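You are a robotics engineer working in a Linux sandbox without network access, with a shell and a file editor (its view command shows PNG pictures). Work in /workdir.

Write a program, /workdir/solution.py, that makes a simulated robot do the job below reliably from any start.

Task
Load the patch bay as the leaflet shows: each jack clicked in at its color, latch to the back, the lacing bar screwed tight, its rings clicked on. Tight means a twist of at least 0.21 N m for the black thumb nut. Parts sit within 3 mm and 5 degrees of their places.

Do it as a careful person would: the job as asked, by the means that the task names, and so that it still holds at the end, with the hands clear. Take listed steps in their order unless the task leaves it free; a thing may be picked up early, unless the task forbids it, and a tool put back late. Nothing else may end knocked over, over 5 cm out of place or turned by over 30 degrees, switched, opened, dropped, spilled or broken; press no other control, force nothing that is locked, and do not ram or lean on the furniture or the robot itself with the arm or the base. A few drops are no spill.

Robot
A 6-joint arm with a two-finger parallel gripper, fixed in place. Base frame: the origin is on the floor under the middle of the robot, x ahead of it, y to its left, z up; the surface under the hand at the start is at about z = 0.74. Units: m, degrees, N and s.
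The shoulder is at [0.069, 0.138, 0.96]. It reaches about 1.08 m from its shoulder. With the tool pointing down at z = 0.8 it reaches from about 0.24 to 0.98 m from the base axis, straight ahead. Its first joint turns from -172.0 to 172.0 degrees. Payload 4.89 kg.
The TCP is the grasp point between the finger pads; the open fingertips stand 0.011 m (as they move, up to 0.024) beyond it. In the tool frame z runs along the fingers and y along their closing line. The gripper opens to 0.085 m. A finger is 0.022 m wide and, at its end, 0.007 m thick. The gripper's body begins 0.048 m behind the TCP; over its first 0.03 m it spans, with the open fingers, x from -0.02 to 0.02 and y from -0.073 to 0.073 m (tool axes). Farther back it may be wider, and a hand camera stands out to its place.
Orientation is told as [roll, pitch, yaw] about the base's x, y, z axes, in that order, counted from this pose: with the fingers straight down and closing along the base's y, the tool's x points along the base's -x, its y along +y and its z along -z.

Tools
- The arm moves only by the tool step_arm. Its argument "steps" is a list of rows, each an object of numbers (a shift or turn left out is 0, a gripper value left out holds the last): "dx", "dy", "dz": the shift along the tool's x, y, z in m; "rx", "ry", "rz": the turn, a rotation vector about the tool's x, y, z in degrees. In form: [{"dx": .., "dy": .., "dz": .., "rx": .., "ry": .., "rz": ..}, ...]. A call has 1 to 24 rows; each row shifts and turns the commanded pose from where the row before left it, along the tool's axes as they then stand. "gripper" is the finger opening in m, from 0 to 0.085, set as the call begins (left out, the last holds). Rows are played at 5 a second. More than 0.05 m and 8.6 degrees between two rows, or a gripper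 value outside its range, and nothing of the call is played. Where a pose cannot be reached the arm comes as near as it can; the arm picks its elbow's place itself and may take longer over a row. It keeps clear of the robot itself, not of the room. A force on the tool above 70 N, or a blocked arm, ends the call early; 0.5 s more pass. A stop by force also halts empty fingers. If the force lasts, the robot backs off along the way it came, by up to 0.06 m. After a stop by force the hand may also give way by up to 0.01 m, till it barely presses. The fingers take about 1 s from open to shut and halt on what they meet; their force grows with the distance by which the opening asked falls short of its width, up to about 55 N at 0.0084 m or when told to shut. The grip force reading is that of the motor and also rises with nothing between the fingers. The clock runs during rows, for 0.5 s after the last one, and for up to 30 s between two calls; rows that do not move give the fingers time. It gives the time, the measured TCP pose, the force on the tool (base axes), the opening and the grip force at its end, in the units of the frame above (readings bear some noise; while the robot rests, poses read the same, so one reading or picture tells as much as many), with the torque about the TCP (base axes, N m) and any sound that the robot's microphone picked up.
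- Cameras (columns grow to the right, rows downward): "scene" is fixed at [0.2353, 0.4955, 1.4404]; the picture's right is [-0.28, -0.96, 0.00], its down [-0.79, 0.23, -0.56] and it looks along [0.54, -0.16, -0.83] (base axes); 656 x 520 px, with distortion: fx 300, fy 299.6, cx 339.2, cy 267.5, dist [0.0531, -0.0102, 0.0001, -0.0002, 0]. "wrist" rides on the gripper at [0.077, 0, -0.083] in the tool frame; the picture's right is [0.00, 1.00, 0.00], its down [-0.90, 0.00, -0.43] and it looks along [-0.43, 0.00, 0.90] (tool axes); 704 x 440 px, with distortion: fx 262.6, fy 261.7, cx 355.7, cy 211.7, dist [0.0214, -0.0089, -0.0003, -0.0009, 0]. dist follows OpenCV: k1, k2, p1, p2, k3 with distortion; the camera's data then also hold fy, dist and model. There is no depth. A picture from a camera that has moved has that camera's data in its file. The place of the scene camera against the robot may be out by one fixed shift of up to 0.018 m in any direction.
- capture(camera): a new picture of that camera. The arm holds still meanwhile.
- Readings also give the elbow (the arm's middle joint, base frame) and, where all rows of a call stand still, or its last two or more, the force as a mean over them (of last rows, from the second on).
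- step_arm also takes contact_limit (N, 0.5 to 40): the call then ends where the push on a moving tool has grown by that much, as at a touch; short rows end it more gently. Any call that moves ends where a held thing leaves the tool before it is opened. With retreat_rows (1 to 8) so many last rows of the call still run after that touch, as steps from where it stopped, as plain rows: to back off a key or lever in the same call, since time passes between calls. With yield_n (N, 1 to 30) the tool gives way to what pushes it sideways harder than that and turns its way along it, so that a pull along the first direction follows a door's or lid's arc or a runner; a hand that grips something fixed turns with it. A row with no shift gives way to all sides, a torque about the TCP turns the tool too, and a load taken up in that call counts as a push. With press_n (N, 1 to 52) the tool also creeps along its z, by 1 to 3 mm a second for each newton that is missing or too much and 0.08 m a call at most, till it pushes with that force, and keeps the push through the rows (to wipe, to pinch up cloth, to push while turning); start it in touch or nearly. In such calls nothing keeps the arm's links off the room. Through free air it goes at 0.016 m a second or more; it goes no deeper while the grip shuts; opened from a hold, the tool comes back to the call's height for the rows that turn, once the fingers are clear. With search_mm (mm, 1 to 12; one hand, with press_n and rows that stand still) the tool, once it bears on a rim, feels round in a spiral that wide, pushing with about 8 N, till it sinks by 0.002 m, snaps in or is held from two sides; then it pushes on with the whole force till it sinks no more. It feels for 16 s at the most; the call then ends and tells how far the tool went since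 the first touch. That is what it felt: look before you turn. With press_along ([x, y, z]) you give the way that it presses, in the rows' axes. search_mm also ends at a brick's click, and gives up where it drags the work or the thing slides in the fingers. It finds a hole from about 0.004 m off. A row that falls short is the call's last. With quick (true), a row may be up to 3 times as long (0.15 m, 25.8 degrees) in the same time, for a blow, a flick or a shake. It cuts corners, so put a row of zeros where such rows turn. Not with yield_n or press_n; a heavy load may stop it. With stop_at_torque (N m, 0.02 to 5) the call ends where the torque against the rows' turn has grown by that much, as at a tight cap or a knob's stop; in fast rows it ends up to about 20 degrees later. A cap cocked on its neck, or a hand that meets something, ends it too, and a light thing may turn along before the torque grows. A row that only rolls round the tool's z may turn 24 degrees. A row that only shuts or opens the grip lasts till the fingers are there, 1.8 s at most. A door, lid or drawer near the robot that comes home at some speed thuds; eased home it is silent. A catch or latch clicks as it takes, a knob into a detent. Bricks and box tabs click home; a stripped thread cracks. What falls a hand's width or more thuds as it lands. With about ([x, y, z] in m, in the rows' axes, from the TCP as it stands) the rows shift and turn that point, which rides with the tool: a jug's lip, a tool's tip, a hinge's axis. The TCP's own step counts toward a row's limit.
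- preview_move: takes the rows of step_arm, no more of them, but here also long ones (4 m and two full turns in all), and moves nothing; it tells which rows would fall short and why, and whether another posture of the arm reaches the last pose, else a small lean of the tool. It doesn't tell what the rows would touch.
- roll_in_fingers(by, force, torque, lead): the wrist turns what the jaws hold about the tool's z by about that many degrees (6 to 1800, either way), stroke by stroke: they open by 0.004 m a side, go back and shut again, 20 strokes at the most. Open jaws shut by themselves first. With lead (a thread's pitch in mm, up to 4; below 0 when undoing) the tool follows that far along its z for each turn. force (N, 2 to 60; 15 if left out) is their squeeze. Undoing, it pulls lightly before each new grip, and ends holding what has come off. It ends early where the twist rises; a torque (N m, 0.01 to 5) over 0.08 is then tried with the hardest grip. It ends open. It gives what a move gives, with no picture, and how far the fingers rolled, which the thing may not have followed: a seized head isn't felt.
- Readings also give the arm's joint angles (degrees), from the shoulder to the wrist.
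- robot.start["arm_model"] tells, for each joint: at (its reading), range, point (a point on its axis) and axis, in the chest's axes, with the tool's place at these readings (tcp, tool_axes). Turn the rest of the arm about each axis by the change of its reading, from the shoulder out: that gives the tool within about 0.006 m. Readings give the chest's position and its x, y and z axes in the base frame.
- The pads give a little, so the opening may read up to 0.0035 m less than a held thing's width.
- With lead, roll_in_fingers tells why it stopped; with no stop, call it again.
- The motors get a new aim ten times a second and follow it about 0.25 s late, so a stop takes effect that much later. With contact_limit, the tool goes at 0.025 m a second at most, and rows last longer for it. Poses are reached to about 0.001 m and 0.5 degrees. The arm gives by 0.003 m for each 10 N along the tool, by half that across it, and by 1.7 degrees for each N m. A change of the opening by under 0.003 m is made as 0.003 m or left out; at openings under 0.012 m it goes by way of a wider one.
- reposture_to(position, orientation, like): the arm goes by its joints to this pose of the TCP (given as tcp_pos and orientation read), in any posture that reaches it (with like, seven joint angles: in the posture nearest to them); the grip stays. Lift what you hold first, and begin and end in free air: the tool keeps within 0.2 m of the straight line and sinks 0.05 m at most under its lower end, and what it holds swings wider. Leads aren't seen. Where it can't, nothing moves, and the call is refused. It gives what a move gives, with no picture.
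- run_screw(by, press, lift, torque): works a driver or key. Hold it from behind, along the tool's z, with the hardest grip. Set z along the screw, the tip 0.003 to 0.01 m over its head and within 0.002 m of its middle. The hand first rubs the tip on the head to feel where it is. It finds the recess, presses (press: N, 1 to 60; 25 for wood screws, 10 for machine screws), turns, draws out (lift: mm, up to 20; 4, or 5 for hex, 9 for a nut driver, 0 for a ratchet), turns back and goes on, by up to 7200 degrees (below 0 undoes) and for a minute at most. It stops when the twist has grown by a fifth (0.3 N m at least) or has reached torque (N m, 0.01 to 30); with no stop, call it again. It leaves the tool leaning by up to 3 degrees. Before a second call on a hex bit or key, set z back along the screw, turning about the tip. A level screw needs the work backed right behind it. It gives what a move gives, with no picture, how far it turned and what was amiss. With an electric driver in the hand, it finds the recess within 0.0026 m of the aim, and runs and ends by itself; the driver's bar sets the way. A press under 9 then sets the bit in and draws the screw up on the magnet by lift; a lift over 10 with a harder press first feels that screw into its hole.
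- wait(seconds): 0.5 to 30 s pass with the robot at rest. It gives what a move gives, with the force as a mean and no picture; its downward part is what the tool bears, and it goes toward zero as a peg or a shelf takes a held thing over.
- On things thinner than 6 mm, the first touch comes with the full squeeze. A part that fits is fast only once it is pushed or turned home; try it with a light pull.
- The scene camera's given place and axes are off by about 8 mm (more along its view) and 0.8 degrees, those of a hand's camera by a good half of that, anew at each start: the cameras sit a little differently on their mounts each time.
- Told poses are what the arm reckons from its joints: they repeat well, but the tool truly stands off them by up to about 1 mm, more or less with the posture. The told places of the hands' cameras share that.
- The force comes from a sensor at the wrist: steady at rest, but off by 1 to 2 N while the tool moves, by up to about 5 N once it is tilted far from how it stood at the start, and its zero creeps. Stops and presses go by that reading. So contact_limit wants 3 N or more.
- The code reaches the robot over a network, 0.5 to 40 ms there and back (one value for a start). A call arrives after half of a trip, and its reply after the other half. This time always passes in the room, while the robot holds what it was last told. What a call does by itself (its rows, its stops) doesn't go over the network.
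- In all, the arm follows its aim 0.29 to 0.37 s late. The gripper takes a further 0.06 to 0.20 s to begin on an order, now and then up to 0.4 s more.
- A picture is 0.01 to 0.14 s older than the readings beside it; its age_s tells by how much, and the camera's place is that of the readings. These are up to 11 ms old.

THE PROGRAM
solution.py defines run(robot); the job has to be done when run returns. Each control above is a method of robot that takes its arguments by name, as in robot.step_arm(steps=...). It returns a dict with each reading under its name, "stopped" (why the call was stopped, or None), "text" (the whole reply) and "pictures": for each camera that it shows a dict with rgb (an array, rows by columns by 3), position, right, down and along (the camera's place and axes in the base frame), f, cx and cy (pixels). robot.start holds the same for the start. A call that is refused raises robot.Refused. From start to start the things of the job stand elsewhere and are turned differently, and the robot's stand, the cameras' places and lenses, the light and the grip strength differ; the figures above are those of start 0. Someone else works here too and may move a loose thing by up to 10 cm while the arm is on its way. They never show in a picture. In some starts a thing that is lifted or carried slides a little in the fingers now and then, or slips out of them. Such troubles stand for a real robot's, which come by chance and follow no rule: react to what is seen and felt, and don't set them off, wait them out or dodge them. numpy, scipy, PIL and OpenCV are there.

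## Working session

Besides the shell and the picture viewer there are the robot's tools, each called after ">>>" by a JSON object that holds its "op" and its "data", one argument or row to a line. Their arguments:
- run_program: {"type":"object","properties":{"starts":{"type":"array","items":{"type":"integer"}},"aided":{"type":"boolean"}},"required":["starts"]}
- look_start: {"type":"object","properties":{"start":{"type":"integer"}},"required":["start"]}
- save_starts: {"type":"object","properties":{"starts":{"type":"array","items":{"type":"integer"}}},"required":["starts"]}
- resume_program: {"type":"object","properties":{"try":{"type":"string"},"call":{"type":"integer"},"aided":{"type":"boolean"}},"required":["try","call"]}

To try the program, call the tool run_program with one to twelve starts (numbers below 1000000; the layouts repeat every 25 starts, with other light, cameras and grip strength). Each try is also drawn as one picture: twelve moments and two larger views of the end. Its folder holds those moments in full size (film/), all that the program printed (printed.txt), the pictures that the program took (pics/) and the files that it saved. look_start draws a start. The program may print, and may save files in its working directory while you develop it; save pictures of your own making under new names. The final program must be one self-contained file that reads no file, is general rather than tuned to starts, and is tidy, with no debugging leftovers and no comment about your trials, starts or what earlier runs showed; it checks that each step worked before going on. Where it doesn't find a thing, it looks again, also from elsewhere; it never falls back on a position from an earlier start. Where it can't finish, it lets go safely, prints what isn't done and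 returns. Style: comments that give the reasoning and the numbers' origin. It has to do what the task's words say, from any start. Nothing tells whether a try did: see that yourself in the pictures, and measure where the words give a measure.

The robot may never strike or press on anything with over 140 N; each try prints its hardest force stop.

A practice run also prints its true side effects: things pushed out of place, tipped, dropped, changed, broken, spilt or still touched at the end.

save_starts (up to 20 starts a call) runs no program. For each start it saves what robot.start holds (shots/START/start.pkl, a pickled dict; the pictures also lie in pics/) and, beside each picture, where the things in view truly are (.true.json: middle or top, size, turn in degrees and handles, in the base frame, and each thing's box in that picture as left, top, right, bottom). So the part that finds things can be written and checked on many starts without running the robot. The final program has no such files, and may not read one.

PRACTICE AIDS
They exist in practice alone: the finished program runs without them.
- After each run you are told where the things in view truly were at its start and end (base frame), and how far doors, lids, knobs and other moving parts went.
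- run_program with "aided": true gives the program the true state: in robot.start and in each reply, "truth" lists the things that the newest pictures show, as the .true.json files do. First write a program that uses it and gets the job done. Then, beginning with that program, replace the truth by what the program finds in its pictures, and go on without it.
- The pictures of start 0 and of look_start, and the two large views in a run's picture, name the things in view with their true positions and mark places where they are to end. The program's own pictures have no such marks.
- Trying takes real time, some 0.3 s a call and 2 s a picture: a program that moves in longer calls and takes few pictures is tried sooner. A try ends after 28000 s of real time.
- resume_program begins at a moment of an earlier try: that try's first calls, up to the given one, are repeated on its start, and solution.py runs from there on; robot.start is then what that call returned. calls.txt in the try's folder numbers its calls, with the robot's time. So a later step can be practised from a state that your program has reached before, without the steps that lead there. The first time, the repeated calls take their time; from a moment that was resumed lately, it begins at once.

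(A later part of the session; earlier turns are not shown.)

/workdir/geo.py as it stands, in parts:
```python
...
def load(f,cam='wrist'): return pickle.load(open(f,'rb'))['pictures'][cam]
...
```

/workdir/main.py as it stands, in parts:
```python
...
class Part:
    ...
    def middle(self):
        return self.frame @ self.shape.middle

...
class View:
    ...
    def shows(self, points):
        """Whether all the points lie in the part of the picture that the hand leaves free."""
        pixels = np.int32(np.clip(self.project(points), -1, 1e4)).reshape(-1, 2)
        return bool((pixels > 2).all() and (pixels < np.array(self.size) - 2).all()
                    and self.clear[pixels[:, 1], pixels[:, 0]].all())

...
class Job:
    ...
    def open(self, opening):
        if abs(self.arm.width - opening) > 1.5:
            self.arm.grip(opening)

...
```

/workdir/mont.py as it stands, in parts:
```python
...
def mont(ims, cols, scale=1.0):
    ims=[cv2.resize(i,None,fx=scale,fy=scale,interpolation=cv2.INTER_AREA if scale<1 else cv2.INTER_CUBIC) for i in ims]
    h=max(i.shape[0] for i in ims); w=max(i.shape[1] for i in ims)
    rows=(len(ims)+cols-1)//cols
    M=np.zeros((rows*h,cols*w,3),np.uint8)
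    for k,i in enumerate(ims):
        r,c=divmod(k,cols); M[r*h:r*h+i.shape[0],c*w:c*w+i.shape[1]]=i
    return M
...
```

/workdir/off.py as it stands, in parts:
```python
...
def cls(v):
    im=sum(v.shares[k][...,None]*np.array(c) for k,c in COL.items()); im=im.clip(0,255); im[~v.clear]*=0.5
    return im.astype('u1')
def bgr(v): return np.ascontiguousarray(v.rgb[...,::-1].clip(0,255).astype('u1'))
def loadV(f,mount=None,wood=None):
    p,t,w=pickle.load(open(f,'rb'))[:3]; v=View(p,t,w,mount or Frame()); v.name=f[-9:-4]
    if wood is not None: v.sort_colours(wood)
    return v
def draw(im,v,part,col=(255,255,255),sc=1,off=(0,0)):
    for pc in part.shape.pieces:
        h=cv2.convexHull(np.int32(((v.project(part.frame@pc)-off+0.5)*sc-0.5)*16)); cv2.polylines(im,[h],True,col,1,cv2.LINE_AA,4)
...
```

```bash
cd /workdir; grep -v '   #' runs/022_start0/log.txt | cut -c1-110 | grep -v 'hover\|== step' | head -150 | awk '{printf "%s | ", $0; if (NR%2==0) print ""}'
```

```text
[42] bearings [611.4 400.5 739.4] -89.94 [-2.1  5.6 -2.4] bbybcrgbycrg {'nut': 1} | [48] pick blue stand [551.  434.9 765.7 -62.7  45. ] 35 width 22.6 [-0.1  0.   0.3] | 
[51] put [523.3 424.5 772.9  63.1 -45. ] True 0.2 | [58] pick blue fit [531.6 441.5 773.7  62.7   0. ] 35 width 22.6 [-0.1 -0.  -0.5] | 
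[60] grip blue [37, 86] 0.89 1.1 | [63] touch 2.2 [-131.8   34.8   66.9] | 
[64] search True 0.9 [-131.1   34.9   65.6] stopped in row 3: it sank and bears again, or is held from two sid | [73] pick blue stand [538.  714.2 766.6  63.8 -37. ] 35 width 22.6 [ 0.  -0.   0.1] | 
[76] put [535.7 622.2 770.4 -76.3  53. ] True 0.3 | [83] pick blue fit [531.  641.9 773.7 -75.6   0. ] 35 width 22.6 [ 0.1 -0.   0. ] | 
[85] grip blue [19, 84] 0.93 0.3 | [88] touch 1.7 [-107.7   34.2   66.7] | 
[89] search True 0.5 [-107.2   34.8   65.5] stopped in row 3: it sank and bears again, or is held from two sid | [98] pick blue stand [397.  665.1 765.7   0.7  45. ] 35 width 22.6 [ 0.5 -0.   0.4] | 
[100] put [434.  536.  772.9  14.1 -45. ] True 1.0 | [107] pick blue fit [451.7 541.1 773.7  13.7   0. ] 35 width 22.6 [ 0.4 -0.  -0.2] | 
[109] grip blue [18, 78] 0.93 0.7 | [112] touch 1.9 [-60.2  34.3  66.6] | 
[113] search True 0.5 [-59.5  35.   65.2] stopped in row 3: it sank and bears again, or is held from two sides | [122] pick blue stand [477.1 245.9 765.7  73.6  45. ] 35 width 22.6 [ 0.4  0.  -0.4] | 
[124] put [498.  243.8 772.9 111.1 -45. ] True 0.4 | [131] pick blue fit [491.2 260.6 773.7 109.9   0. ] 35 width 22.6 [-0.1 -0.   0.2] | 
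[133] grip blue [41, 89] 0.88 0.4 | [136] touch 7.1 [35.8 34.6 72.2] | 
[137] search True 0.3 [36.2 35.1 65.4] stopped in row 3: it sank and bears again, or is held from two sides; t | [146] pick yellow shift [548.9 561.7 763.9 134.1   0. ] 44 width 33.1 [-0.5  0.   0. ] | 
[149] put [531.3 560.4 763.9   9.9   0. ] True 0.1 | [157] pick yellow stand [535.1 543.4 765.7 -80.9  45. ] 35 width 22.6 [-0.7 -0.   0. ] | 
[160] put [514.8 546.8 772.9 -21.1 -45. ] True -0.6 | [167] pick yellow fit [531.5 540.2 773.7 -22.7   0. ] 35 width 22.6 [ 0.1 -0.  -0.2] | 
[169] grip yellow [19, 81] 0.93 0.1 | [173] touch 7.3 [-84.5  34.3  72.4] | 
[174] search True 0.3 [-83.9  34.9  65.4] stopped in row 3: it sank and bears again, or is held from two sides | [183] pick yellow stand [439.  610.9 765.7  43.2 -45. ] 35 width 22.6 [ 0.  -0.  -0.1] | 
[186] put [468.6 596.3 772.9 -13.1  45. ] True 0.0 | [193] pick yellow fit [451.3 600.8 773.7 -12.5   0. ] 35 width 22.6 [-0.1 -0.  -0.3] | 
[195] grip yellow [23, 82] 0.92 0.7 | [198] touch 9.3 [59.  34.9 74.1] | 
[199] search True 0.5 [60.1 34.9 65.3] stopped in row 3: it sank and bears again, or is held from two sides; t | [208] pick cream stand [459.  672.7 765.8  54.2 -45. ] 29 width 22.6 [ 0.1  0.  -0.9] | 
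[209] !! cream: the grip on the cream part is 22.6 mm, not 16.8 | [216] pick cream stand [458.5 673.  765.7  53.7 -45. ] 35 width 22.6 [0.  0.  0.2] | 
[219] put [488.6 656.7 772.9 -11.9  45. ] True -0.2 | [226] pick cream fit [471.3 660.9 773.7 -12.1   0. ] 35 width 22.6 [-0.2  0.   0.1] | 
[228] grip cream [145, 250] 0.67 0.5 | [231] touch 1.6 [-35.7  34.4  67. ] | 
[232] search True 0.4 [-36.3  34.9  65.8] stopped in row 3: it sank and bears again, or is held from two sides | [251] pick cream stand [417.5 340.9 765.7 128.5  45. ] 35 width 22.6 [ 0.2 -0.  -0.6] | 
[253] put [461.1 345.3 772.9 122.6 -45. ] True 0.2 | [260] pick cream fit [451.6 360.4 773.7 122.5   0. ] 35 width 22.6 [-0.1 -0.  -0.3] | 
[262] grip cream [189, 322] 0.59 0.5 | [265] touch 6.6 [84.  34.4 71.6] | 
[266] search True -0.1 [83.5 35.2 64.9] stopped in row 3: it sank and bears again, or is held from two sides;  | [275] pick red stand [427.3 220.8 765.7  62.7  45. ] 35 width 23.0 [ 0.6  0.  -0.1] | 
[277] put [458.2 223.8 772.9 111.6 -45. ] True 0.3 | [284] pick red fit [451.2 241.5 773.7 110.8   0. ] 35 width 22.6 [-0.3 -0.   0. ] | 
[286] grip red [69, 106] 0.83 0.9 | [289] touch 7.8 [-11.7  34.2  73.2] | 
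[290] search True -0.2 [-12.8  34.9  65.2] stopped in row 3: it sank and bears again, or is held from two side | [299] pick red stand [462.1 107.7 765.7 111.4 -45. ] 35 width 22.6 [ 0.  -0.  -0.4] | 
[301] put [468.9 158.  772.9  98.9  45. ] True -0.4 | [308] pick red fit [471.2 141.4 773.7  99.7   0. ] 35 width 22.6 [-0.2 -0.   0.1] | 
[310] grip red [61, 94] 0.85 0.4 | [314] touch 8.4 [108.1  34.5  73.8] | 
[315] search True -0.3 [108.7  34.7  65.1] stopped in row 3: it sank and bears again, or is held from two side | [324] pick green stand [ 528.1  354.   765.7 -108.1  -45. ] 35 width 22.6 [0.4 0.  0.2] | 
[326] put [ 521.9  345.4  772.9 -122.6   45. ] True 0.2 | [333] pick green fit [ 531.7  360.7  773.7 -122.4    0. ] 35 width 22.6 [ 0.5 -0.   0.1] | 
[335] grip green [102, 144] 0.77 -0.3 | [338] touch 1.5 [13.2 34.6 66.9] | 
[339] search True 0.1 [14.1 34.7 65.5] stopped in row 3: it sank and bears again, or is held from two sides; t | [348] pick green stand [ 535.   210.6  765.7 -108.2  -45. ] 35 width 22.6 [-0.3 -0.  -0.2] | 
[350] put [ 527.   203.2  772.9 -104.9   45. ] True 0.6 | [357] pick green fit [ 531.8  219.7  773.7 -105.5    0. ] 35 width 22.6 [ 0.3  0.  -0.1] | 
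[359] grip green [143, 163] 0.71 -0.0 | [362] touch 7.3 [132.8  34.2  71.9] | 
[363] search True 0.6 [133.6  34.7  65.2] stopped in row 3: it sank and bears again, or is held from two sides | [372] pick spacer fit [464.7 464.8 782.8 -90.    0. ] 27 width 14.8 [-0.3 -0.  -0.1] | 
[374] grip spacer [69] 0.81 0.1 | [378] touch -0.5 [-168.3   50.    74.8] | 
[386] pick spacer fit [680.3 -61.  782.8 -90.    0. ] 27 width 14.8 [-0.4  0.  -0. ] | [388] grip spacer [60] 0.83 0.2 | 
[392] touch 0.0 [168.2  50.9  75.4] | [400] pick bar fit [746.2 483.1 764.8 -83.4   0. ] 27 width 14.8 [-0.4 -0.   0.4] | 
[404] touch 0.6 [ -0.6  49.9 100.4] | [417] pick nut fit [487.6  53.5 767.4 -90.    0. ] 39 width 27.7 [-0.4 -0.  -0.5] | 
[419] grip nut [67] 0.8 -0.3 | [423] touch 7.4 [-167.5   50.6  119.9] | 
[427] caught 5.5 | [432] stroke False 4.7 4.8 [1.2, -4.3, 3.4] [0.17, 0.21, 0.04] | 
[437] stroke False 3.8 3.3 [-1.5, -3.9, 2.2] [-0.26, -0.05, 0.02] | [442] stroke False 3.0 2.3 [3.3, -3.7, 2.1] [-0.16, 0.25, 0.02] | 
[447] stroke False 2.2 2.1 [-0.1, -7.0, 2.2] [-0.2, -0.05, 0.02] | [452] stroke False 1.3 2.2 [0.2, -4.3, 3.4] [0.13, 0.11, 0.04] | 
[457] stroke False 0.5 0.4 [2.8, -0.6, 2.2] [-0.09, -0.18, 0.03] | [462] stroke True 0.3 -0.6 [-0.8, -3.4, 2.3] [0.06, 0.23, -0.13] | 
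[465] tighten the twist at the wrist rose to the torque asked for 12.0 39.800000000000004 | [640] !! nut: no nut part could be brought into the right grip | 
[875] !! nut: no nut part could be brought into the right grip | [1068] !! nut: no nut part could be brought into the right grip | 
[1247] !! nut: no nut part could be brought into the right grip | [1440] !! nut: no nut part could be brought into the right grip | 
Traceback (most recent call last): |   File "/workdir/devrun.py", line 44, in run | 
  File "/workdir/main.py", line 1508, in install |     method(self.fetch(name, goal), entry) | 
           ~~~~~~~~~~^^^^^^^^^^^^ |   File "/workdir/main.py", line 1378, in fetch | 
  File "/workdir/main.py", line 1362, in choose |     self.search(name) | 
    ~~~~~~~~~~~^^^^^^ |   File "/workdir/main.py", line 1262, in search | 
```

```bash
cd /workdir; sed -n '/#465/,/#520/p' runs/022_start0/log.txt | cut -c1-150 | head -60; ls runs/022_start0/ | grep V0[45] | tr '\n' ' '; cat mont.py
```

```text
   #465 roll_in_fingers 0 {'by': 90, 'force': 30, 'torque': 0.32, 'lead': 1.0} t=981.5 [0.6617, 0.5684, 0.851] [0.1, 0.2, 36.9] F=[1.1, -0.7, -0.4] w=
[465] tighten the twist at the wrist rose to the torque asked for 12.0 39.800000000000004
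   #466 step_arm 4 {} t=983.0 [0.6619, 0.5683, 0.8964] [0.1, 0.2, 36.9] F=[1.1, -0.3, 0.4] w=0.0398  
[466] == step 16 nut t 983.0 real 951
   #467 step_arm 1 {'gripper': 0.038} t=983.9 [0.6619, 0.5683, 0.8962] [0.1, 0.2, 36.9] F=[1.0, -0.4, 0.0] w=0.0398  
   #468 step_arm 24 {} t=989.5 [0.6983, -0.2348, 0.8386] [0.0, -0.2, 30.4] F=[0.8, 0.3, 0.1] w=0.0398  
   #469 step_arm 6 {} t=991.4 [0.7535, -0.2559, 0.837] [-0.1, -0.1, 29.9] F=[0.7, -0.3, 0.3] w=0.0398  
   #471 step_arm 4 {} t=993.0 [0.7911, -0.2334, 0.8469] [0.1, 5.2, 30.0] F=[0.9, -0.8, 0.0] w=0.0398  
   #473 step_arm 6 {} t=995.0 [0.7734, -0.2441, 0.9846] [0.1, 5.1, 29.9] F=[0.9, -0.4, 0.2] w=0.0398  
   #475 step_arm 9 {} t=997.7 [0.5486, -0.1044, 1.0945] [-0.1, 0.0, -11.7] F=[1.4, -1.1, 0.5] w=0.0398  
   #477 step_arm 8 {} t=1000.5 [0.5482, 0.1033, 1.0945] [0.1, -0.2, 12.0] F=[1.2, -0.6, 0.7] w=0.0398  
   #479 step_arm 8 {} t=1003.2 [0.4635, 0.2934, 1.0943] [-0.3, 0.2, 36.0] F=[0.9, -0.8, 0.0] w=0.0398  
   #481 step_arm 8 {} t=1005.8 [0.3093, 0.4325, 1.0942] [0.1, 0.1, 60.3] F=[1.3, -0.8, -0.4] w=0.0398  
   #483 step_arm 8 {} t=1008.2 [0.1117, 0.4964, 1.0948] [0.2, 0.2, 83.9] F=[1.0, -0.1, 0.0] w=0.0398  
   #485 step_arm 8 {} t=1010.6 [0.1356, 0.7253, 1.0944] [0.0, -18.1, 84.3] F=[1.2, -2.1, 0.0] w=0.0398  
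   #487 step_arm 10 {} t=1013.4 [0.4246, 0.6315, 1.0952] [-0.3, -18.3, 60.2] F=[1.5, -0.5, -0.2] w=0.0398  
   #489 step_arm 10 {} t=1016.2 [0.6506, 0.4285, 1.0949] [0.0, -18.0, 35.8] F=[1.3, 0.2, 0.8] w=0.0398  
   #491 step_arm 10 {} t=1019.0 [0.7741, 0.1515, 1.0955] [-0.1, -17.9, 12.1] F=[1.0, 0.2, 0.0] w=0.0398  
   #493 step_arm 14 {} t=1023.4 [0.9102, -0.2532, 0.8383] [-0.1, 0.1, 15.1] F=[0.6, -0.3, -0.4] w=0.0398  
   #495 step_arm 11 {} t=1026.4 [0.9215, -0.2116, 0.8473] [-0.1, 4.9, 75.0] F=[0.7, -0.8, 0.1] w=0.0398  
   #497 step_arm 6 {} t=1028.4 [0.904, -0.23, 0.9865] [-0.3, 5.0, 104.9] F=[1.0, 0.5, -0.6] w=0.0398  
   #499 step_arm 18 {} t=1032.8 [0.5492, -0.1045, 1.0948] [0.0, 0.0, -11.8] F=[1.4, -0.8, 0.0] w=0.0398  
   #501 step_arm 8 {} t=1035.4 [0.5492, 0.1038, 1.0949] [-0.2, 0.0, 12.0] F=[1.0, -0.9, 0.5] w=0.0398  
   #503 step_arm 8 {} t=1038.1 [0.4644, 0.2937, 1.0956] [0.1, -0.1, 35.9] F=[0.6, -0.6, 0.5] w=0.0398  
   #505 step_arm 8 {} t=1040.7 [0.3096, 0.4325, 1.0957] [0.0, 0.1, 60.2] F=[1.6, -0.5, 0.7] w=0.0398  
   #507 step_arm 8 {} t=1043.1 [0.1127, 0.4974, 1.0956] [0.3, 0.2, 83.9] F=[1.9, -0.4, -0.1] w=0.0398  
   #509 step_arm 8 {} t=1045.4 [0.1366, 0.7259, 1.0948] [0.1, -18.0, 83.9] F=[1.2, -1.3, 0.6] w=0.0398  
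   #511 step_arm 10 {} t=1048.2 [0.4256, 0.6318, 1.0954] [-0.2, -18.2, 59.9] F=[1.5, -0.9, 0.3] w=0.0398  
   #513 step_arm 10 {} t=1051.0 [0.6518, 0.429, 1.0954] [0.3, -18.0, 36.0] F=[1.5, 0.6, 0.4] w=0.0398  
   #515 step_arm 10 {} t=1053.8 [0.7743, 0.1517, 1.0953] [-0.2, -17.9, 12.1] F=[1.4, 0.3, 0.7] w=0.0398  
   #517 step_arm 14 {} t=1058.4 [0.9097, -0.2522, 0.8383] [-0.1, 0.0, 15.0] F=[0.7, -0.4, 0.2] w=0.0398  
   #519 step_arm 11 {} t=1061.4 [0.9211, -0.2104, 0.8475] [-0.1, 4.9, 74.9] F=[1.0, -0.5, -0.2] w=0.0398  
   #521 step_arm 6 {} t=1063.4 [0.9036, -0.229, 0.986] [0.1, 4.8, 105.3] F=[0.6, -0.1, -0.5] w=0.0398  
   #523 step_arm 18 {} t=1067.8 [0.5495, -0.1047, 1.095] [0.0, 0.0, -12.0] F=[1.0, -0.1, 0.1] w=0.0398  
   #525 step_arm 8 {} t=1070.6 [0.5489, 0.1045, 1.0949] [-0.1, -0.1, 12.0] F=[1.6, -0.8, 0.7] w=0.0398  
   #527 step_arm 8 {} t=1073.3 [0.4644, 0.2935, 1.0946] [-0.2, -0.2, 36.1] F=[0.9, -0.5, 0.0] w=0.0398  
   #529 step_arm 8 {} t=1075.9 [0.3098, 0.4329, 1.0946] [0.1, -0.1, 60.0] F=[1.1, -0.1, 0.7] w=0.0398  
   #531 step_arm 8 {} t=1078.3 [0.1122, 0.4973, 1.0947] [0.0, 0.1, 84.0] F=[1.2, -1.2, 0.2] w=0.0398  
   #533 step_arm 8 {} t=1080.7 [0.137, 0.7252, 1.0945] [0.1, -18.0, 83.9] F=[1.9, -1.3, 0.6] w=0.0398  
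   #535 step_arm 10 {} t=1083.5 [0.4256, 0.6319, 1.0947] [0.1, -18.1, 60.1] F=[1.5, -0.8, 0.8] w=0.0398  
   #537 step_arm 10 {} t=1086.2 [0.6514, 0.4287, 1.0951] [-0.1, -18.2, 35.9] F=[0.8, -0.3, 0.1] w=0.0398  
   #539 step_arm 10 {} t=1089.2 [0.7745, 0.1517, 1.0958] [-0.1, -17.8, 12.2] F=[1.2, 0.6, 0.1] w=0.0398  
   #541 step_arm 14 {} t=1093.7 [0.9092, -0.2535, 0.8382] [0.0, -0.1, 15.1] F=[0.9, -0.2, 0.4] w=0.0398  
   #543 step_arm 11 {} t=1096.7 [0.9205, -0.2114, 0.8475] [-0.2, 4.9, 74.8] F=[0.8, 0.6, -0.1] w=0.0398  
   #545 step_arm 6 {} t=1098.6 [0.9026, -0.2307, 0.9865] [0.1, 4.8, 105.1] F=[1.1, 0.0, -0.4] w=0.0398  
   #547 step_arm 18 {} t=1103.0 [0.5495, -0.1035, 1.0947] [-0.1, 0.0, -12.1] F=[1.2, -0.3, 0.2] w=0.0398  
   #549 step_arm 8 {} t=1105.8 [0.5486, 0.1041, 1.0948] [-0.4, 0.0, 12.0] F=[1.2, -0.8, 0.3] w=0.0398  
   #551 step_arm 8 {} t=1108.5 [0.4647, 0.294, 1.0947] [-0.2, 0.2, 35.7] F=[0.9, -1.0, 0.4] w=0.0398  
   #553 step_arm 8 {} t=1111.0 [0.3096, 0.4324, 1.0952] [0.0, -0.1, 60.0] F=[1.4, -0.5, -0.2] w=0.0398  
   #555 step_arm 8 {} t=1113.4 [0.112, 0.4968, 1.0944] [0.3, 0.1, 84.0] F=[1.2, -1.0, 0.7] w=0.0398  
   #557 step_arm 8 {} t=1115.8 [0.1358, 0.7254, 1.0948] [0.0, -18.0, 84.4] F=[1.9, -2.0, 1.4] w=0.0398  
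   #559 step_arm 10 {} t=1118.6 [0.4245, 0.6316, 1.0953] [-0.2, -18.2, 60.3] F=[0.9, -0.6, 0.6] w=0.0398  
   #561 step_arm 10 {} t=1121.3 [0.6502, 0.4286, 1.0957] [-0.2, -17.9, 36.0] F=[1.2, 0.0, 0.5] w=0.0398  
   #563 step_arm 10 {} t=1124.3 [0.7737, 0.1515, 1.0951] [-0.2, -17.9, 12.0] F=[1.0, 0.8, -0.3] w=0.0398  
   #565 step_arm 14 {} t=1128.6 [0.9096, -0.253, 0.8375] [0.1, -0.1, 15.2] F=[0.9, -0.1, 0.2] w=0.0398  
   #567 step_arm 11 {} t=1131.6 [0.9212, -0.2108, 0.8467] [-0.2, 5.0, 75.0] F=[0.4, -0.1, 0.0] w=0.0398  
   #569 step_arm 6 {} t=1133.6 [0.9028, -0.2301, 0.9853] [0.2, 4.8, 105.1] F=[0.8, -0.4, -0.3] w=0.0398  
   #571 step_arm 18 {} t=1138.0 [0.5494, -0.1037, 1.0944] [0.0, 0.0, -11.8] F=[1.2, -0.7, 0.1] w=0.0398  
   #573 step_arm 8 {} t=1140.8 [0.5491, 0.104, 1.0951] [0.2, -0.2, 11.8] F=[1.4, -0.2, 0.3] w=0.0398  
   #575 step_arm 8 {} t=1143.5 [0.4647, 0.2941, 1.0949] [0.0, -0.1, 35.9] F=[1.3, -0.8, 0.2] w=0.0398  
V0403.pkl V0409.pkl V0412.pkl V0414.pkl V0419.pkl V0422.pkl V0470.pkl V0472.pkl V0474.pkl V0476.pkl V0478.pkl V0480.pkl V0482.pkl V0484.pkl V0486.pkl V0488.pkl V0490.pkl V0492.pkl V0494.pkl V0496.pkl V0498.pkl V0500.pkl V0502.pkl V0504.pkl V0506.pkl V0508.pkl V0510.pkl V0512.pkl V0514.pkl V0516.pkl V0518.pkl V0520.pkl V0522.pkl V0524.pkl V0526.pkl V0528.pkl V0530.pkl V0532.pkl V0534.pkl V0536.pkl V0538.pkl V0540.pkl V0542.pkl V0544.pkl V0546.pkl V0548.pkl V0550.pkl V0552.pkl V0554.pkl V0556.pkl V0558.pkl V0560.pkl V0562.pkl V0564.pkl V0566.pkl V0568.pkl V0570.pkl V0572.pkl V0574.pkl V0576.pkl V0578.pkl V0580.pkl V0582.pkl V0584.pkl V0586.pkl V0588.pkl V0590.pkl V0592.pkl V0594.pkl V0596.pkl V0598.pkl import cv2, numpy as np, sys
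def mont(ims, cols, scale=1.0):
    ims=[cv2.resize(i,None,fx=scale,fy=scale,interpolation=cv2.INTER_AREA if scale<1 else cv2.INTER_CUBIC) for i in ims]
    h=max(i.shape[0] for i in ims); w=max(i.shape[1] for i in ims)
    rows=(len(ims)+cols-1)//cols
    M=np.zeros((rows*h,cols*w,3),np.uint8)
    for k,i in enumerate(ims):
        r,c=divmod(k,cols); M[r*h:r*h+i.shape[0],c*w:c*w+i.shape[1]]=i
    return M
if __name__=='__main__':
    out=sys.argv[1]; cols=int(sys.argv[2]); sc=float(sys.argv[3])
    ims=[]
    for f in sys.argv[4:]:
        i=cv2.imread(f); cv2.putText(i,f[-32:],(3,14),0,0.45,(0,255,255),1); ims.append(i)
    cv2.imwrite(out,mont(ims,cols,sc))
```

```bash
cd /workdir; cat > show.py <<'E'
# show.py run n n n ... : views with what the bench knew at the time (white), held part (magenta)
import sys
from off import *
def state(run):
    d=pickle.load(open(sorted(glob.glob(run+'/K*.pkl'))[0],'rb')); return d['s']
def show(run,ns,out='v/a.png',cols=2,sc=1.0,both=False,crop=None):
    mount,wood,bench=state(run)[:3]; ims=[]
    for n in ns:
        f=run+'/V%04d.pkl'%n; v=loadV(f,mount,wood); d=pickle.load(open(f,'rb')); im=bgr(v)
        for p in d[4] or []:
            if v.shows(p.middle): draw(im,v,p)
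        if d[3]: draw(im,v,Part(d[3].name,d[1]@d[3].frame),(255,0,255))
        cv2.putText(im,str(n),(3,14),0,0.5,(0,255,255),1)
        for i in [im]+[cls(v)]*both: ims.append(i if crop is None else i[crop[1]:crop[3],crop[0]:crop[2]])
    cv2.imwrite(out,mont(ims,cols,sc))
if __name__=='__main__':
    a=[x for x in sys.argv[2:] if x[0]!='-']
    show('runs/'+sys.argv[1],[int(x) for x in a],both='-c' in sys.argv)
E
python3 - <<'E'
from show import *
run='runs/022_start0'
for k in ('K00','K15','K16'):
    d=pickle.load(open(glob.glob(run+'/'+k+'*')[0],'rb')); b=d['s'][2]
    print(k,[(p.name,p.middle.round().tolist(),round(p.coarseness,2)) for p in b.loose if p.name=='nut'])
print(b.edge[:,0].round().tolist())
show(run,[472,488,496,414],both=True)
E
ls runs/022_start0/V04[01]*
```

```text
K00 [('nut', [751.0, -255.0, 748.0], np.float64(3.31)), ('nut', [488.0, 54.0, 748.0], np.float64(2.04)), ('nut', [653.0, 719.0, 748.0], np.float64(1.47))]
K15 [('nut', [753.0, -256.0, 748.0], np.float64(3.34)), ('nut', [652.0, 720.0, 748.0], np.float64(1.11)), ('nut', [487.0, 57.0, 748.0], np.float64(1.73))]
K16 [('nut', [753.0, -256.0, 748.0], np.float64(3.34))]
[[1092.0, -239.0], [1092.0, -229.0], [1092.0, -219.0], [1092.0, -159.0], [1092.0, 1.0], [1091.0, 691.0], [1091.0, 791.0], [1091.0, 811.0], [1081.0, 841.0], [1031.0, 891.0], [1021.0, 901.0], [861.0, 1041.0], [491.0, 1040.0], [391.0, 1040.0], [381.0, 1040.0], [381.0, 1030.0], [381.0, 990.0], [381.0, 710.0], [382.0, 60.0], [382.0, -230.0], [382.0, -240.0], [392.0, -240.0], [412.0, -240.0], [472.0, -240.0], [492.0, -240.0], [1062.0, -239.0]]
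runs/022_start0/V0403.pkl
runs/022_start0/V0409.pkl
runs/022_start0/V0412.pkl
runs/022_start0/V0414.pkl
runs/022_start0/V0419.pkl
```

View /workdir/v/a.png

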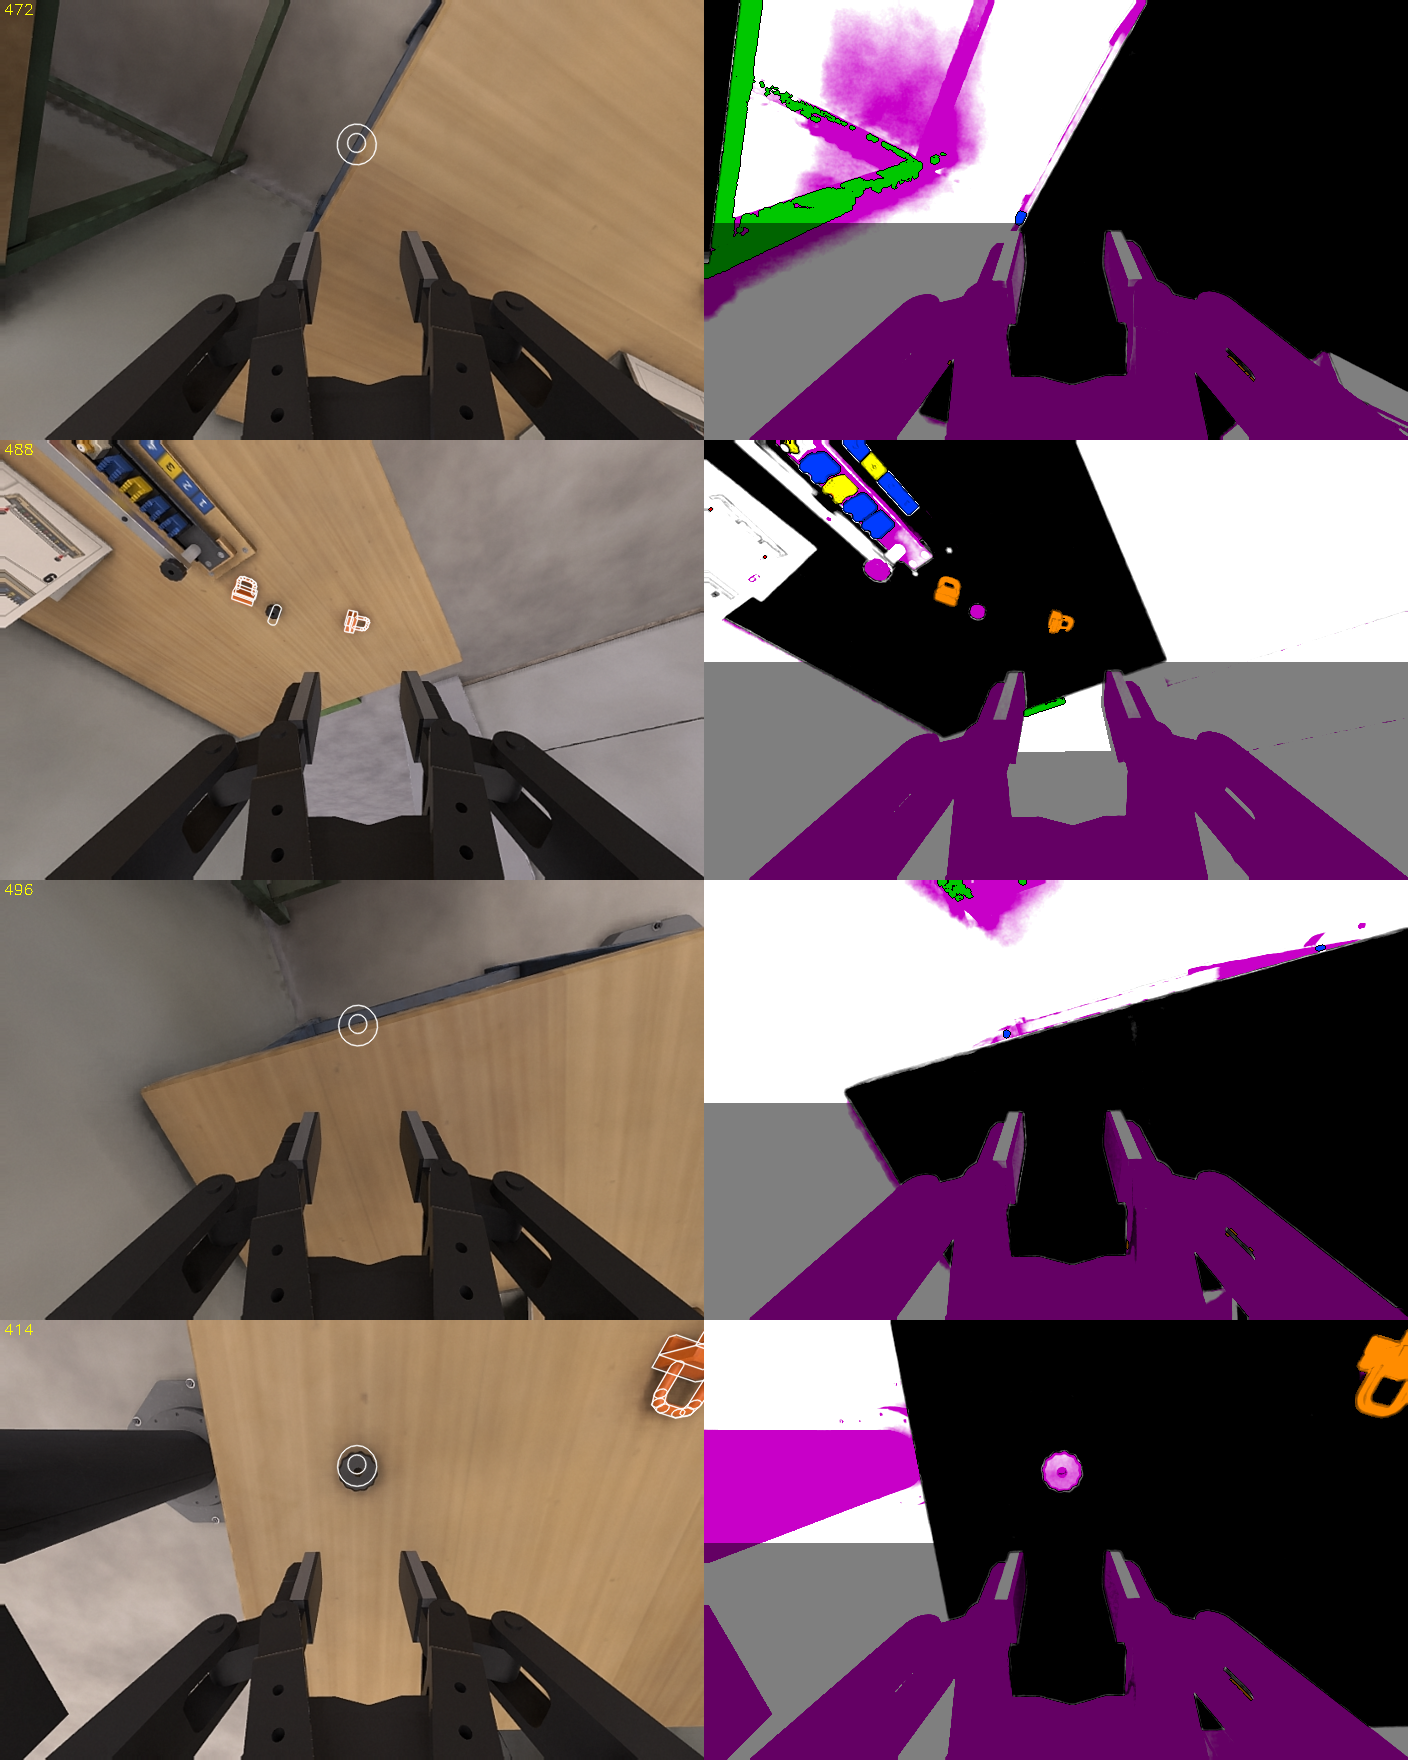

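```bash
cd /workdir; ls runs/022_start7/ | grep 'V0[12]' | tr '\n' ' '; sed -n '/#220/,/#232/p' runs/022_start7/log.txt | cut -c1-190;  sed -n '/#131/,/#144/p' runs/022_start7/log.txt | cut -c1-230; python3 - <<'E'
from show import *
show('runs/022_start7',[133,138,219,229,211,209],cols=3,sc=1.5,crop=(200,80,510,380))
E
```

```text
V0104.pkl V0109.pkl V0111.pkl V0118.pkl V0128.pkl V0133.pkl V0140.pkl V0151.pkl V0156.pkl V0159.pkl V0166.pkl V0168.pkl V0170.pkl V0180.pkl V0185.pkl V0187.pkl V0195.pkl V0204.pkl V0209.pkl V0211.pkl V0219.pkl V0229.pkl V0238.pkl V0247.pkl V0256.pkl V0265.pkl V0274.pkl V0283.pkl V0293.pkl    #220 step_arm 3 {} t=433.8 [-0.0049, 0.6403, 0.798] [-0.1, 44.8, 178.2] F=[-0.4, 0.5, -1.2] w=0.0348  
   #221 step_arm 10 {'contact_limit': 8} t=436.4 [0.0263, 0.6399, 0.7658] [-0.1, 44.8, 178.2] F=[-0.6, 0.4, -1.2] w=0.0348  
   #222 step_arm 1 {'gripper': 0.0} t=437.9 [0.0262, 0.6399, 0.7659] [-0.1, 44.8, 178.2] F=[-0.3, 0.4, -0.9] w=0.0228  
[222] pick yellow stand [ 26.1 639.3 765.9 178.3  45. ] 35 width 22.8 [-0.1  0.  -0.2]
   #223 step_arm 23 {} t=443.1 [0.0691, 0.6564, 0.7855] [-0.2, -44.8, 171.0] F=[-0.3, 0.2, 1.8] w=0.0204  
   #224 step_arm 9 {'contact_limit': 4} t=444.6 [0.0695, 0.6565, 0.7789] [-0.2, -44.8, 171.0] F=[-0.4, -0.2, 1.9] w=0.0204 stopped in row 5: the force on the tool changed by as much as was a
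[224] put [ 69.3 656.2 773.1 170.7 -45. ] True 5.8
   #225 step_arm 1 {'gripper': 0.032400000000000005} t=445.8 [0.0695, 0.6565, 0.7789] [-0.2, -44.8, 171.0] F=[-0.1, 0.1, 1.5] w=0.0324  
   #226 step_arm 3 {} t=447.1 [0.1007, 0.6514, 0.811] [-0.2, -44.8, 171.0] F=[-0.8, 0.2, 0.5] w=0.0324  
   #227 step_arm 1 {'gripper': 0.035} t=448.6 [0.1007, 0.6514, 0.811] [-0.2, -44.8, 171.0] F=[-0.5, -0.3, 0.5] w=0.0352  
   #228 step_arm 11 {} t=451.5 [0.0519, 0.6595, 0.8438] [0.3, 0.2, 170.7] F=[0.2, -0.1, -0.3] w=0.0352  
   #230 step_arm 3 {} t=452.9 [0.0512, 0.6583, 0.8191] [0.2, 0.1, 176.3] F=[0.1, 0.2, 0.3] w=0.0352  
   #231 step_arm 10 {'contact_limit': 8} t=455.6 [0.0512, 0.6587, 0.7741] [0.1, 0.1, 176.3] F=[0.0, 0.2, 0.2] w=0.0352  
   #232 step_arm 1 {'gripper': 0.0} t=456.8 [0.0511, 0.6587, 0.7742] [0.1, 0.1, 176.3] F=[-0.1, 0.2, 0.2] w=0.0228  
   #131 step_arm 1 {'gripper': 0.0} t=258.9 [0.2347, 0.5885, 0.7739] [0.1, 0.1, 153.9] F=[-0.1, 0.4, 0.7] w=0.0228  
[131] pick blue fit [235.2 589.  773.9 153.7   0. ] 35 width 22.8 [ 0.2 -0.   0. ]
   #132 step_arm 3 {} t=260.2 [0.2353, 0.5897, 0.8141] [0.1, 0.1, 153.9] F=[-0.3, 0.4, -1.0] w=0.0228  
[133] grip blue [28, 96] 0.91 1.1
   #134 step_arm 24 {} t=265.7 [0.2655, 0.6834, 0.8393] [0.0, -0.1, -0.9] F=[-0.3, 0.0, 0.0] w=0.0 stopped in row 24: the held thing left the tool; the commanded pose is now the measured one 
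[134] !! blue: the move ended early (stopped in row 24: the held thing left the tool; the commanded pose is now the measured one)
   #135 step_arm 1 {'gripper': 0.0} t=266.5 [0.2656, 0.6834, 0.8395] [0.0, -0.1, -0.8] F=[-0.3, -0.3, -0.2] w=0.0  
   #136 step_arm 1 {'gripper': 0.03} t=267.9 [0.2656, 0.6834, 0.8395] [0.0, -0.1, -0.8] F=[-0.2, -0.3, -0.3] w=0.03  
   #137 step_arm 4 {'contact_limit': 15} t=270.6 [0.2659, 0.6832, 0.8843] [0.0, -0.1, -0.8] F=[0.2, -0.1, -0.7] w=0.03  
   #138 step_arm 1 {'gripper': 0.035} t=272.4 [0.266, 0.6833, 0.8842] [0.0, -0.1, -0.8] F=[0.3, 0.0, -0.5] w=0.0348  
   #139 step_arm 12 {} t=275.4 [-0.0006, 0.8848, 0.8344] [0.2, 0.0, -66.4] F=[0.6, 0.2, -0.3] w=0.0348  
   #141 step_arm 24 {} t=282.8 [0.0104, 0.8411, 0.8199] [0.0, -37.0, 106.4] F=[0.3, -0.2, 0.0] w=0.0348  
   #142 step_arm 5 {} t=284.4 [0.0103, 0.8404, 0.8031] [0.0, -37.0, 106.4] F=[0.0, -0.6, 0.2] w=0.0348  
   #143 step_arm 10 {'contact_limit': 8} t=287.0 [0.0027, 0.8662, 0.7665] [0.0, -37.0, 106.4] F=[-0.2, -0.6, 0.1] w=0.0348  
   #144 step_arm 1 {'gripper': 0.0} t=288.5 [0.0028, 0.8661, 0.7666] [0.0, -37.0, 106.9] F=[-0.2, -0.7, 0.2] w=0.0228  Traceback (most recent call last):
  File "<stdin>", line 2, in <module>
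  File "/workdir/show.py", line 9, in show
    f=run+'/V%04d.pkl'%n; v=loadV(f,mount,wood); d=pickle.load(open(f,'rb')); im=bgr(v)
                            ~~~~~^^^^^^^^^^^^^^
  File "/workdir/off.py", line 17, in loadV
    p,t,w=pickle.load(open(f,'rb'))[:3]; v=View(p,t,w,mount or Frame()); v.name=f[-9:-4]
                      ~~~~^^^^^^^^
FileNotFoundError: [Errno 2] No such file or directory: 'runs/022_start7/V0138.pkl'
```

View /workdir/v/a.png

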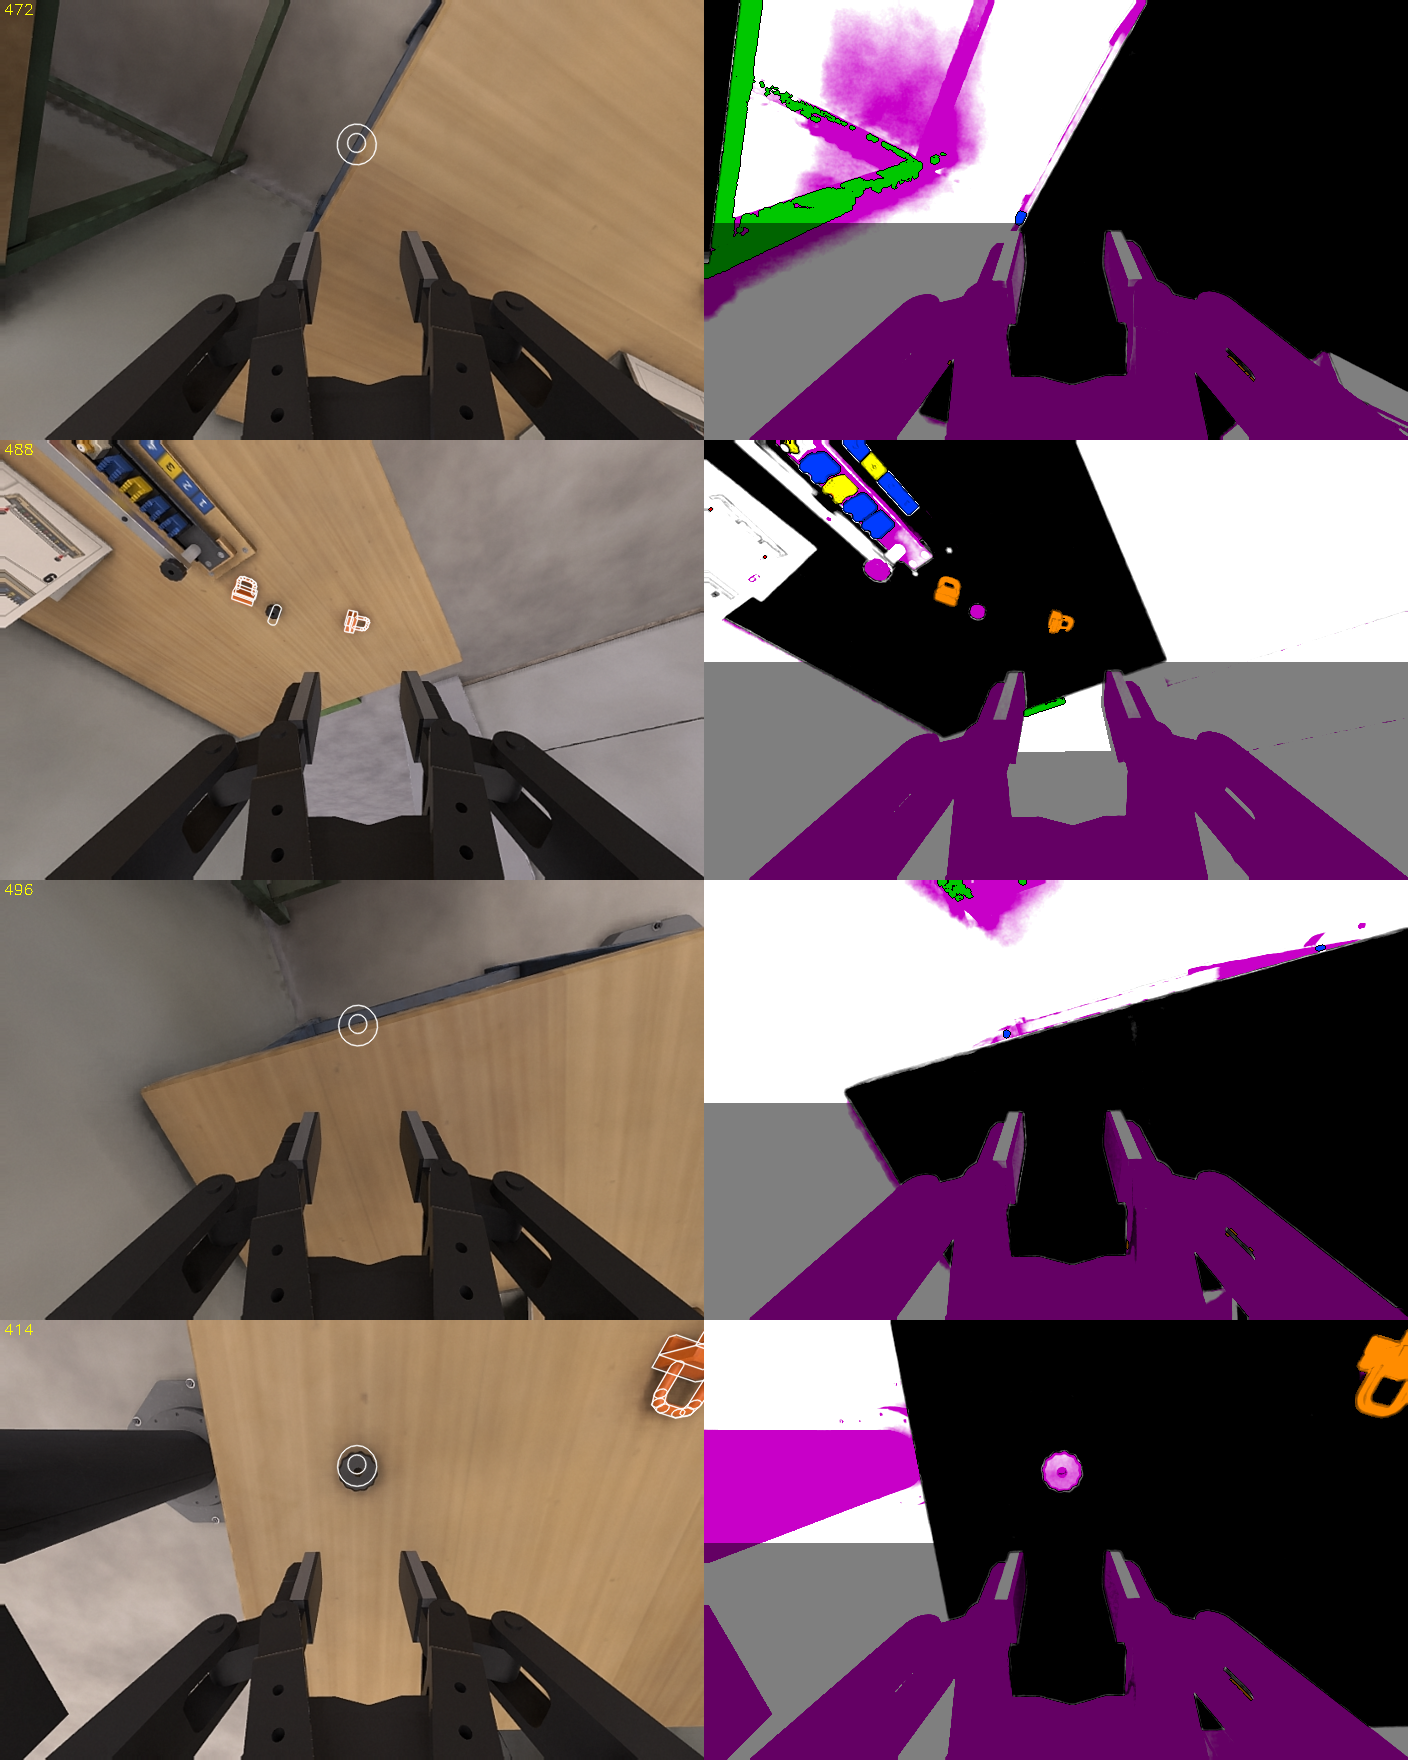

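```bash
cd /workdir; python3 - <<'E'
from show import *
show('runs/022_start7',[133,219,229,211,168,170],cols=3,sc=1.3,crop=(200,60,510,360))
E
grep -h 'step_arm' runs/022_start[078]/log.txt | awk '{for(i=1;i<=NF;i++) if($i ~ /^w=/) w=substr($i,3); if ($0 !~ /gripper/ && (w-l>0.0012 || l-w>0.0012)) print l, $0; l=w}' | cut -c1-170 | head -20
```

```text
    #1 step_arm 5 {} t=1.7 [0.6105, 0.1034, 1.0949] [-0.2, -7.8, 10.6] F=[0.6, -0.4, 0.0] w=0.085  
0.0367    #466 step_arm 4 {} t=983.0 [0.6619, 0.5683, 0.8964] [0.1, 0.2, 36.9] F=[1.1, -0.3, 0.4] w=0.0398  
0.0398    #1 step_arm 14 {} t=3.6 [0.2655, 0.5212, 1.0951] [0.1, -8.1, 68.6] F=[0.1, -0.5, -0.3] w=0.0852  
0.0228    #134 step_arm 24 {} t=265.7 [0.2655, 0.6834, 0.8393] [0.0, -0.1, -0.9] F=[-0.3, 0.0, 0.0] w=0.0 stopped in row 24: the held thing left the tool; the commanded p
0.0228    #223 step_arm 23 {} t=443.1 [0.0691, 0.6564, 0.7855] [-0.2, -44.8, 171.0] F=[-0.3, 0.2, 1.8] w=0.0204  
0.0223    #1 step_arm 6 {} t=1.9 [0.6191, -0.0426, 1.0952] [0.0, -8.1, -4.2] F=[-0.2, -0.4, -0.6] w=0.0853  
0.0275    #468 step_arm 15 {'stop_at_torque': 0.1} t=976.5 [0.7625, 0.5177, 0.8544] [-0.1, 0.0, 137.9] F=[0.7, -0.1, -0.9] w=0.0258 stopped in row 4: the torque grew by t
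0.0371    #472 step_arm 4 {} t=995.0 [0.7627, 0.5173, 0.8998] [-0.1, -0.2, 29.0] F=[0.5, -0.6, -0.6] w=0.0405  
0.0272    #493 step_arm 11 {'contact_limit': 4} t=1033.4 [0.7621, 0.1814, 0.861] [0.2, -0.1, 154.3] F=[0.7, -1.5, 0.9] w=0.0258 stopped in row 8: the force on the tool ch
0.0275    #532 step_arm 15 {'stop_at_torque': 0.1} t=1137.9 [0.762, 0.1822, 0.8544] [0.0, -0.1, 117.9] F=[-0.6, -0.8, 0.6] w=0.0258 stopped in row 4: the torque grew by t
0.0371    #536 step_arm 4 {} t=1156.1 [0.7623, 0.1814, 0.8993] [-0.1, 0.2, 4.2] F=[0.7, -0.5, -0.6] w=0.0411  
```

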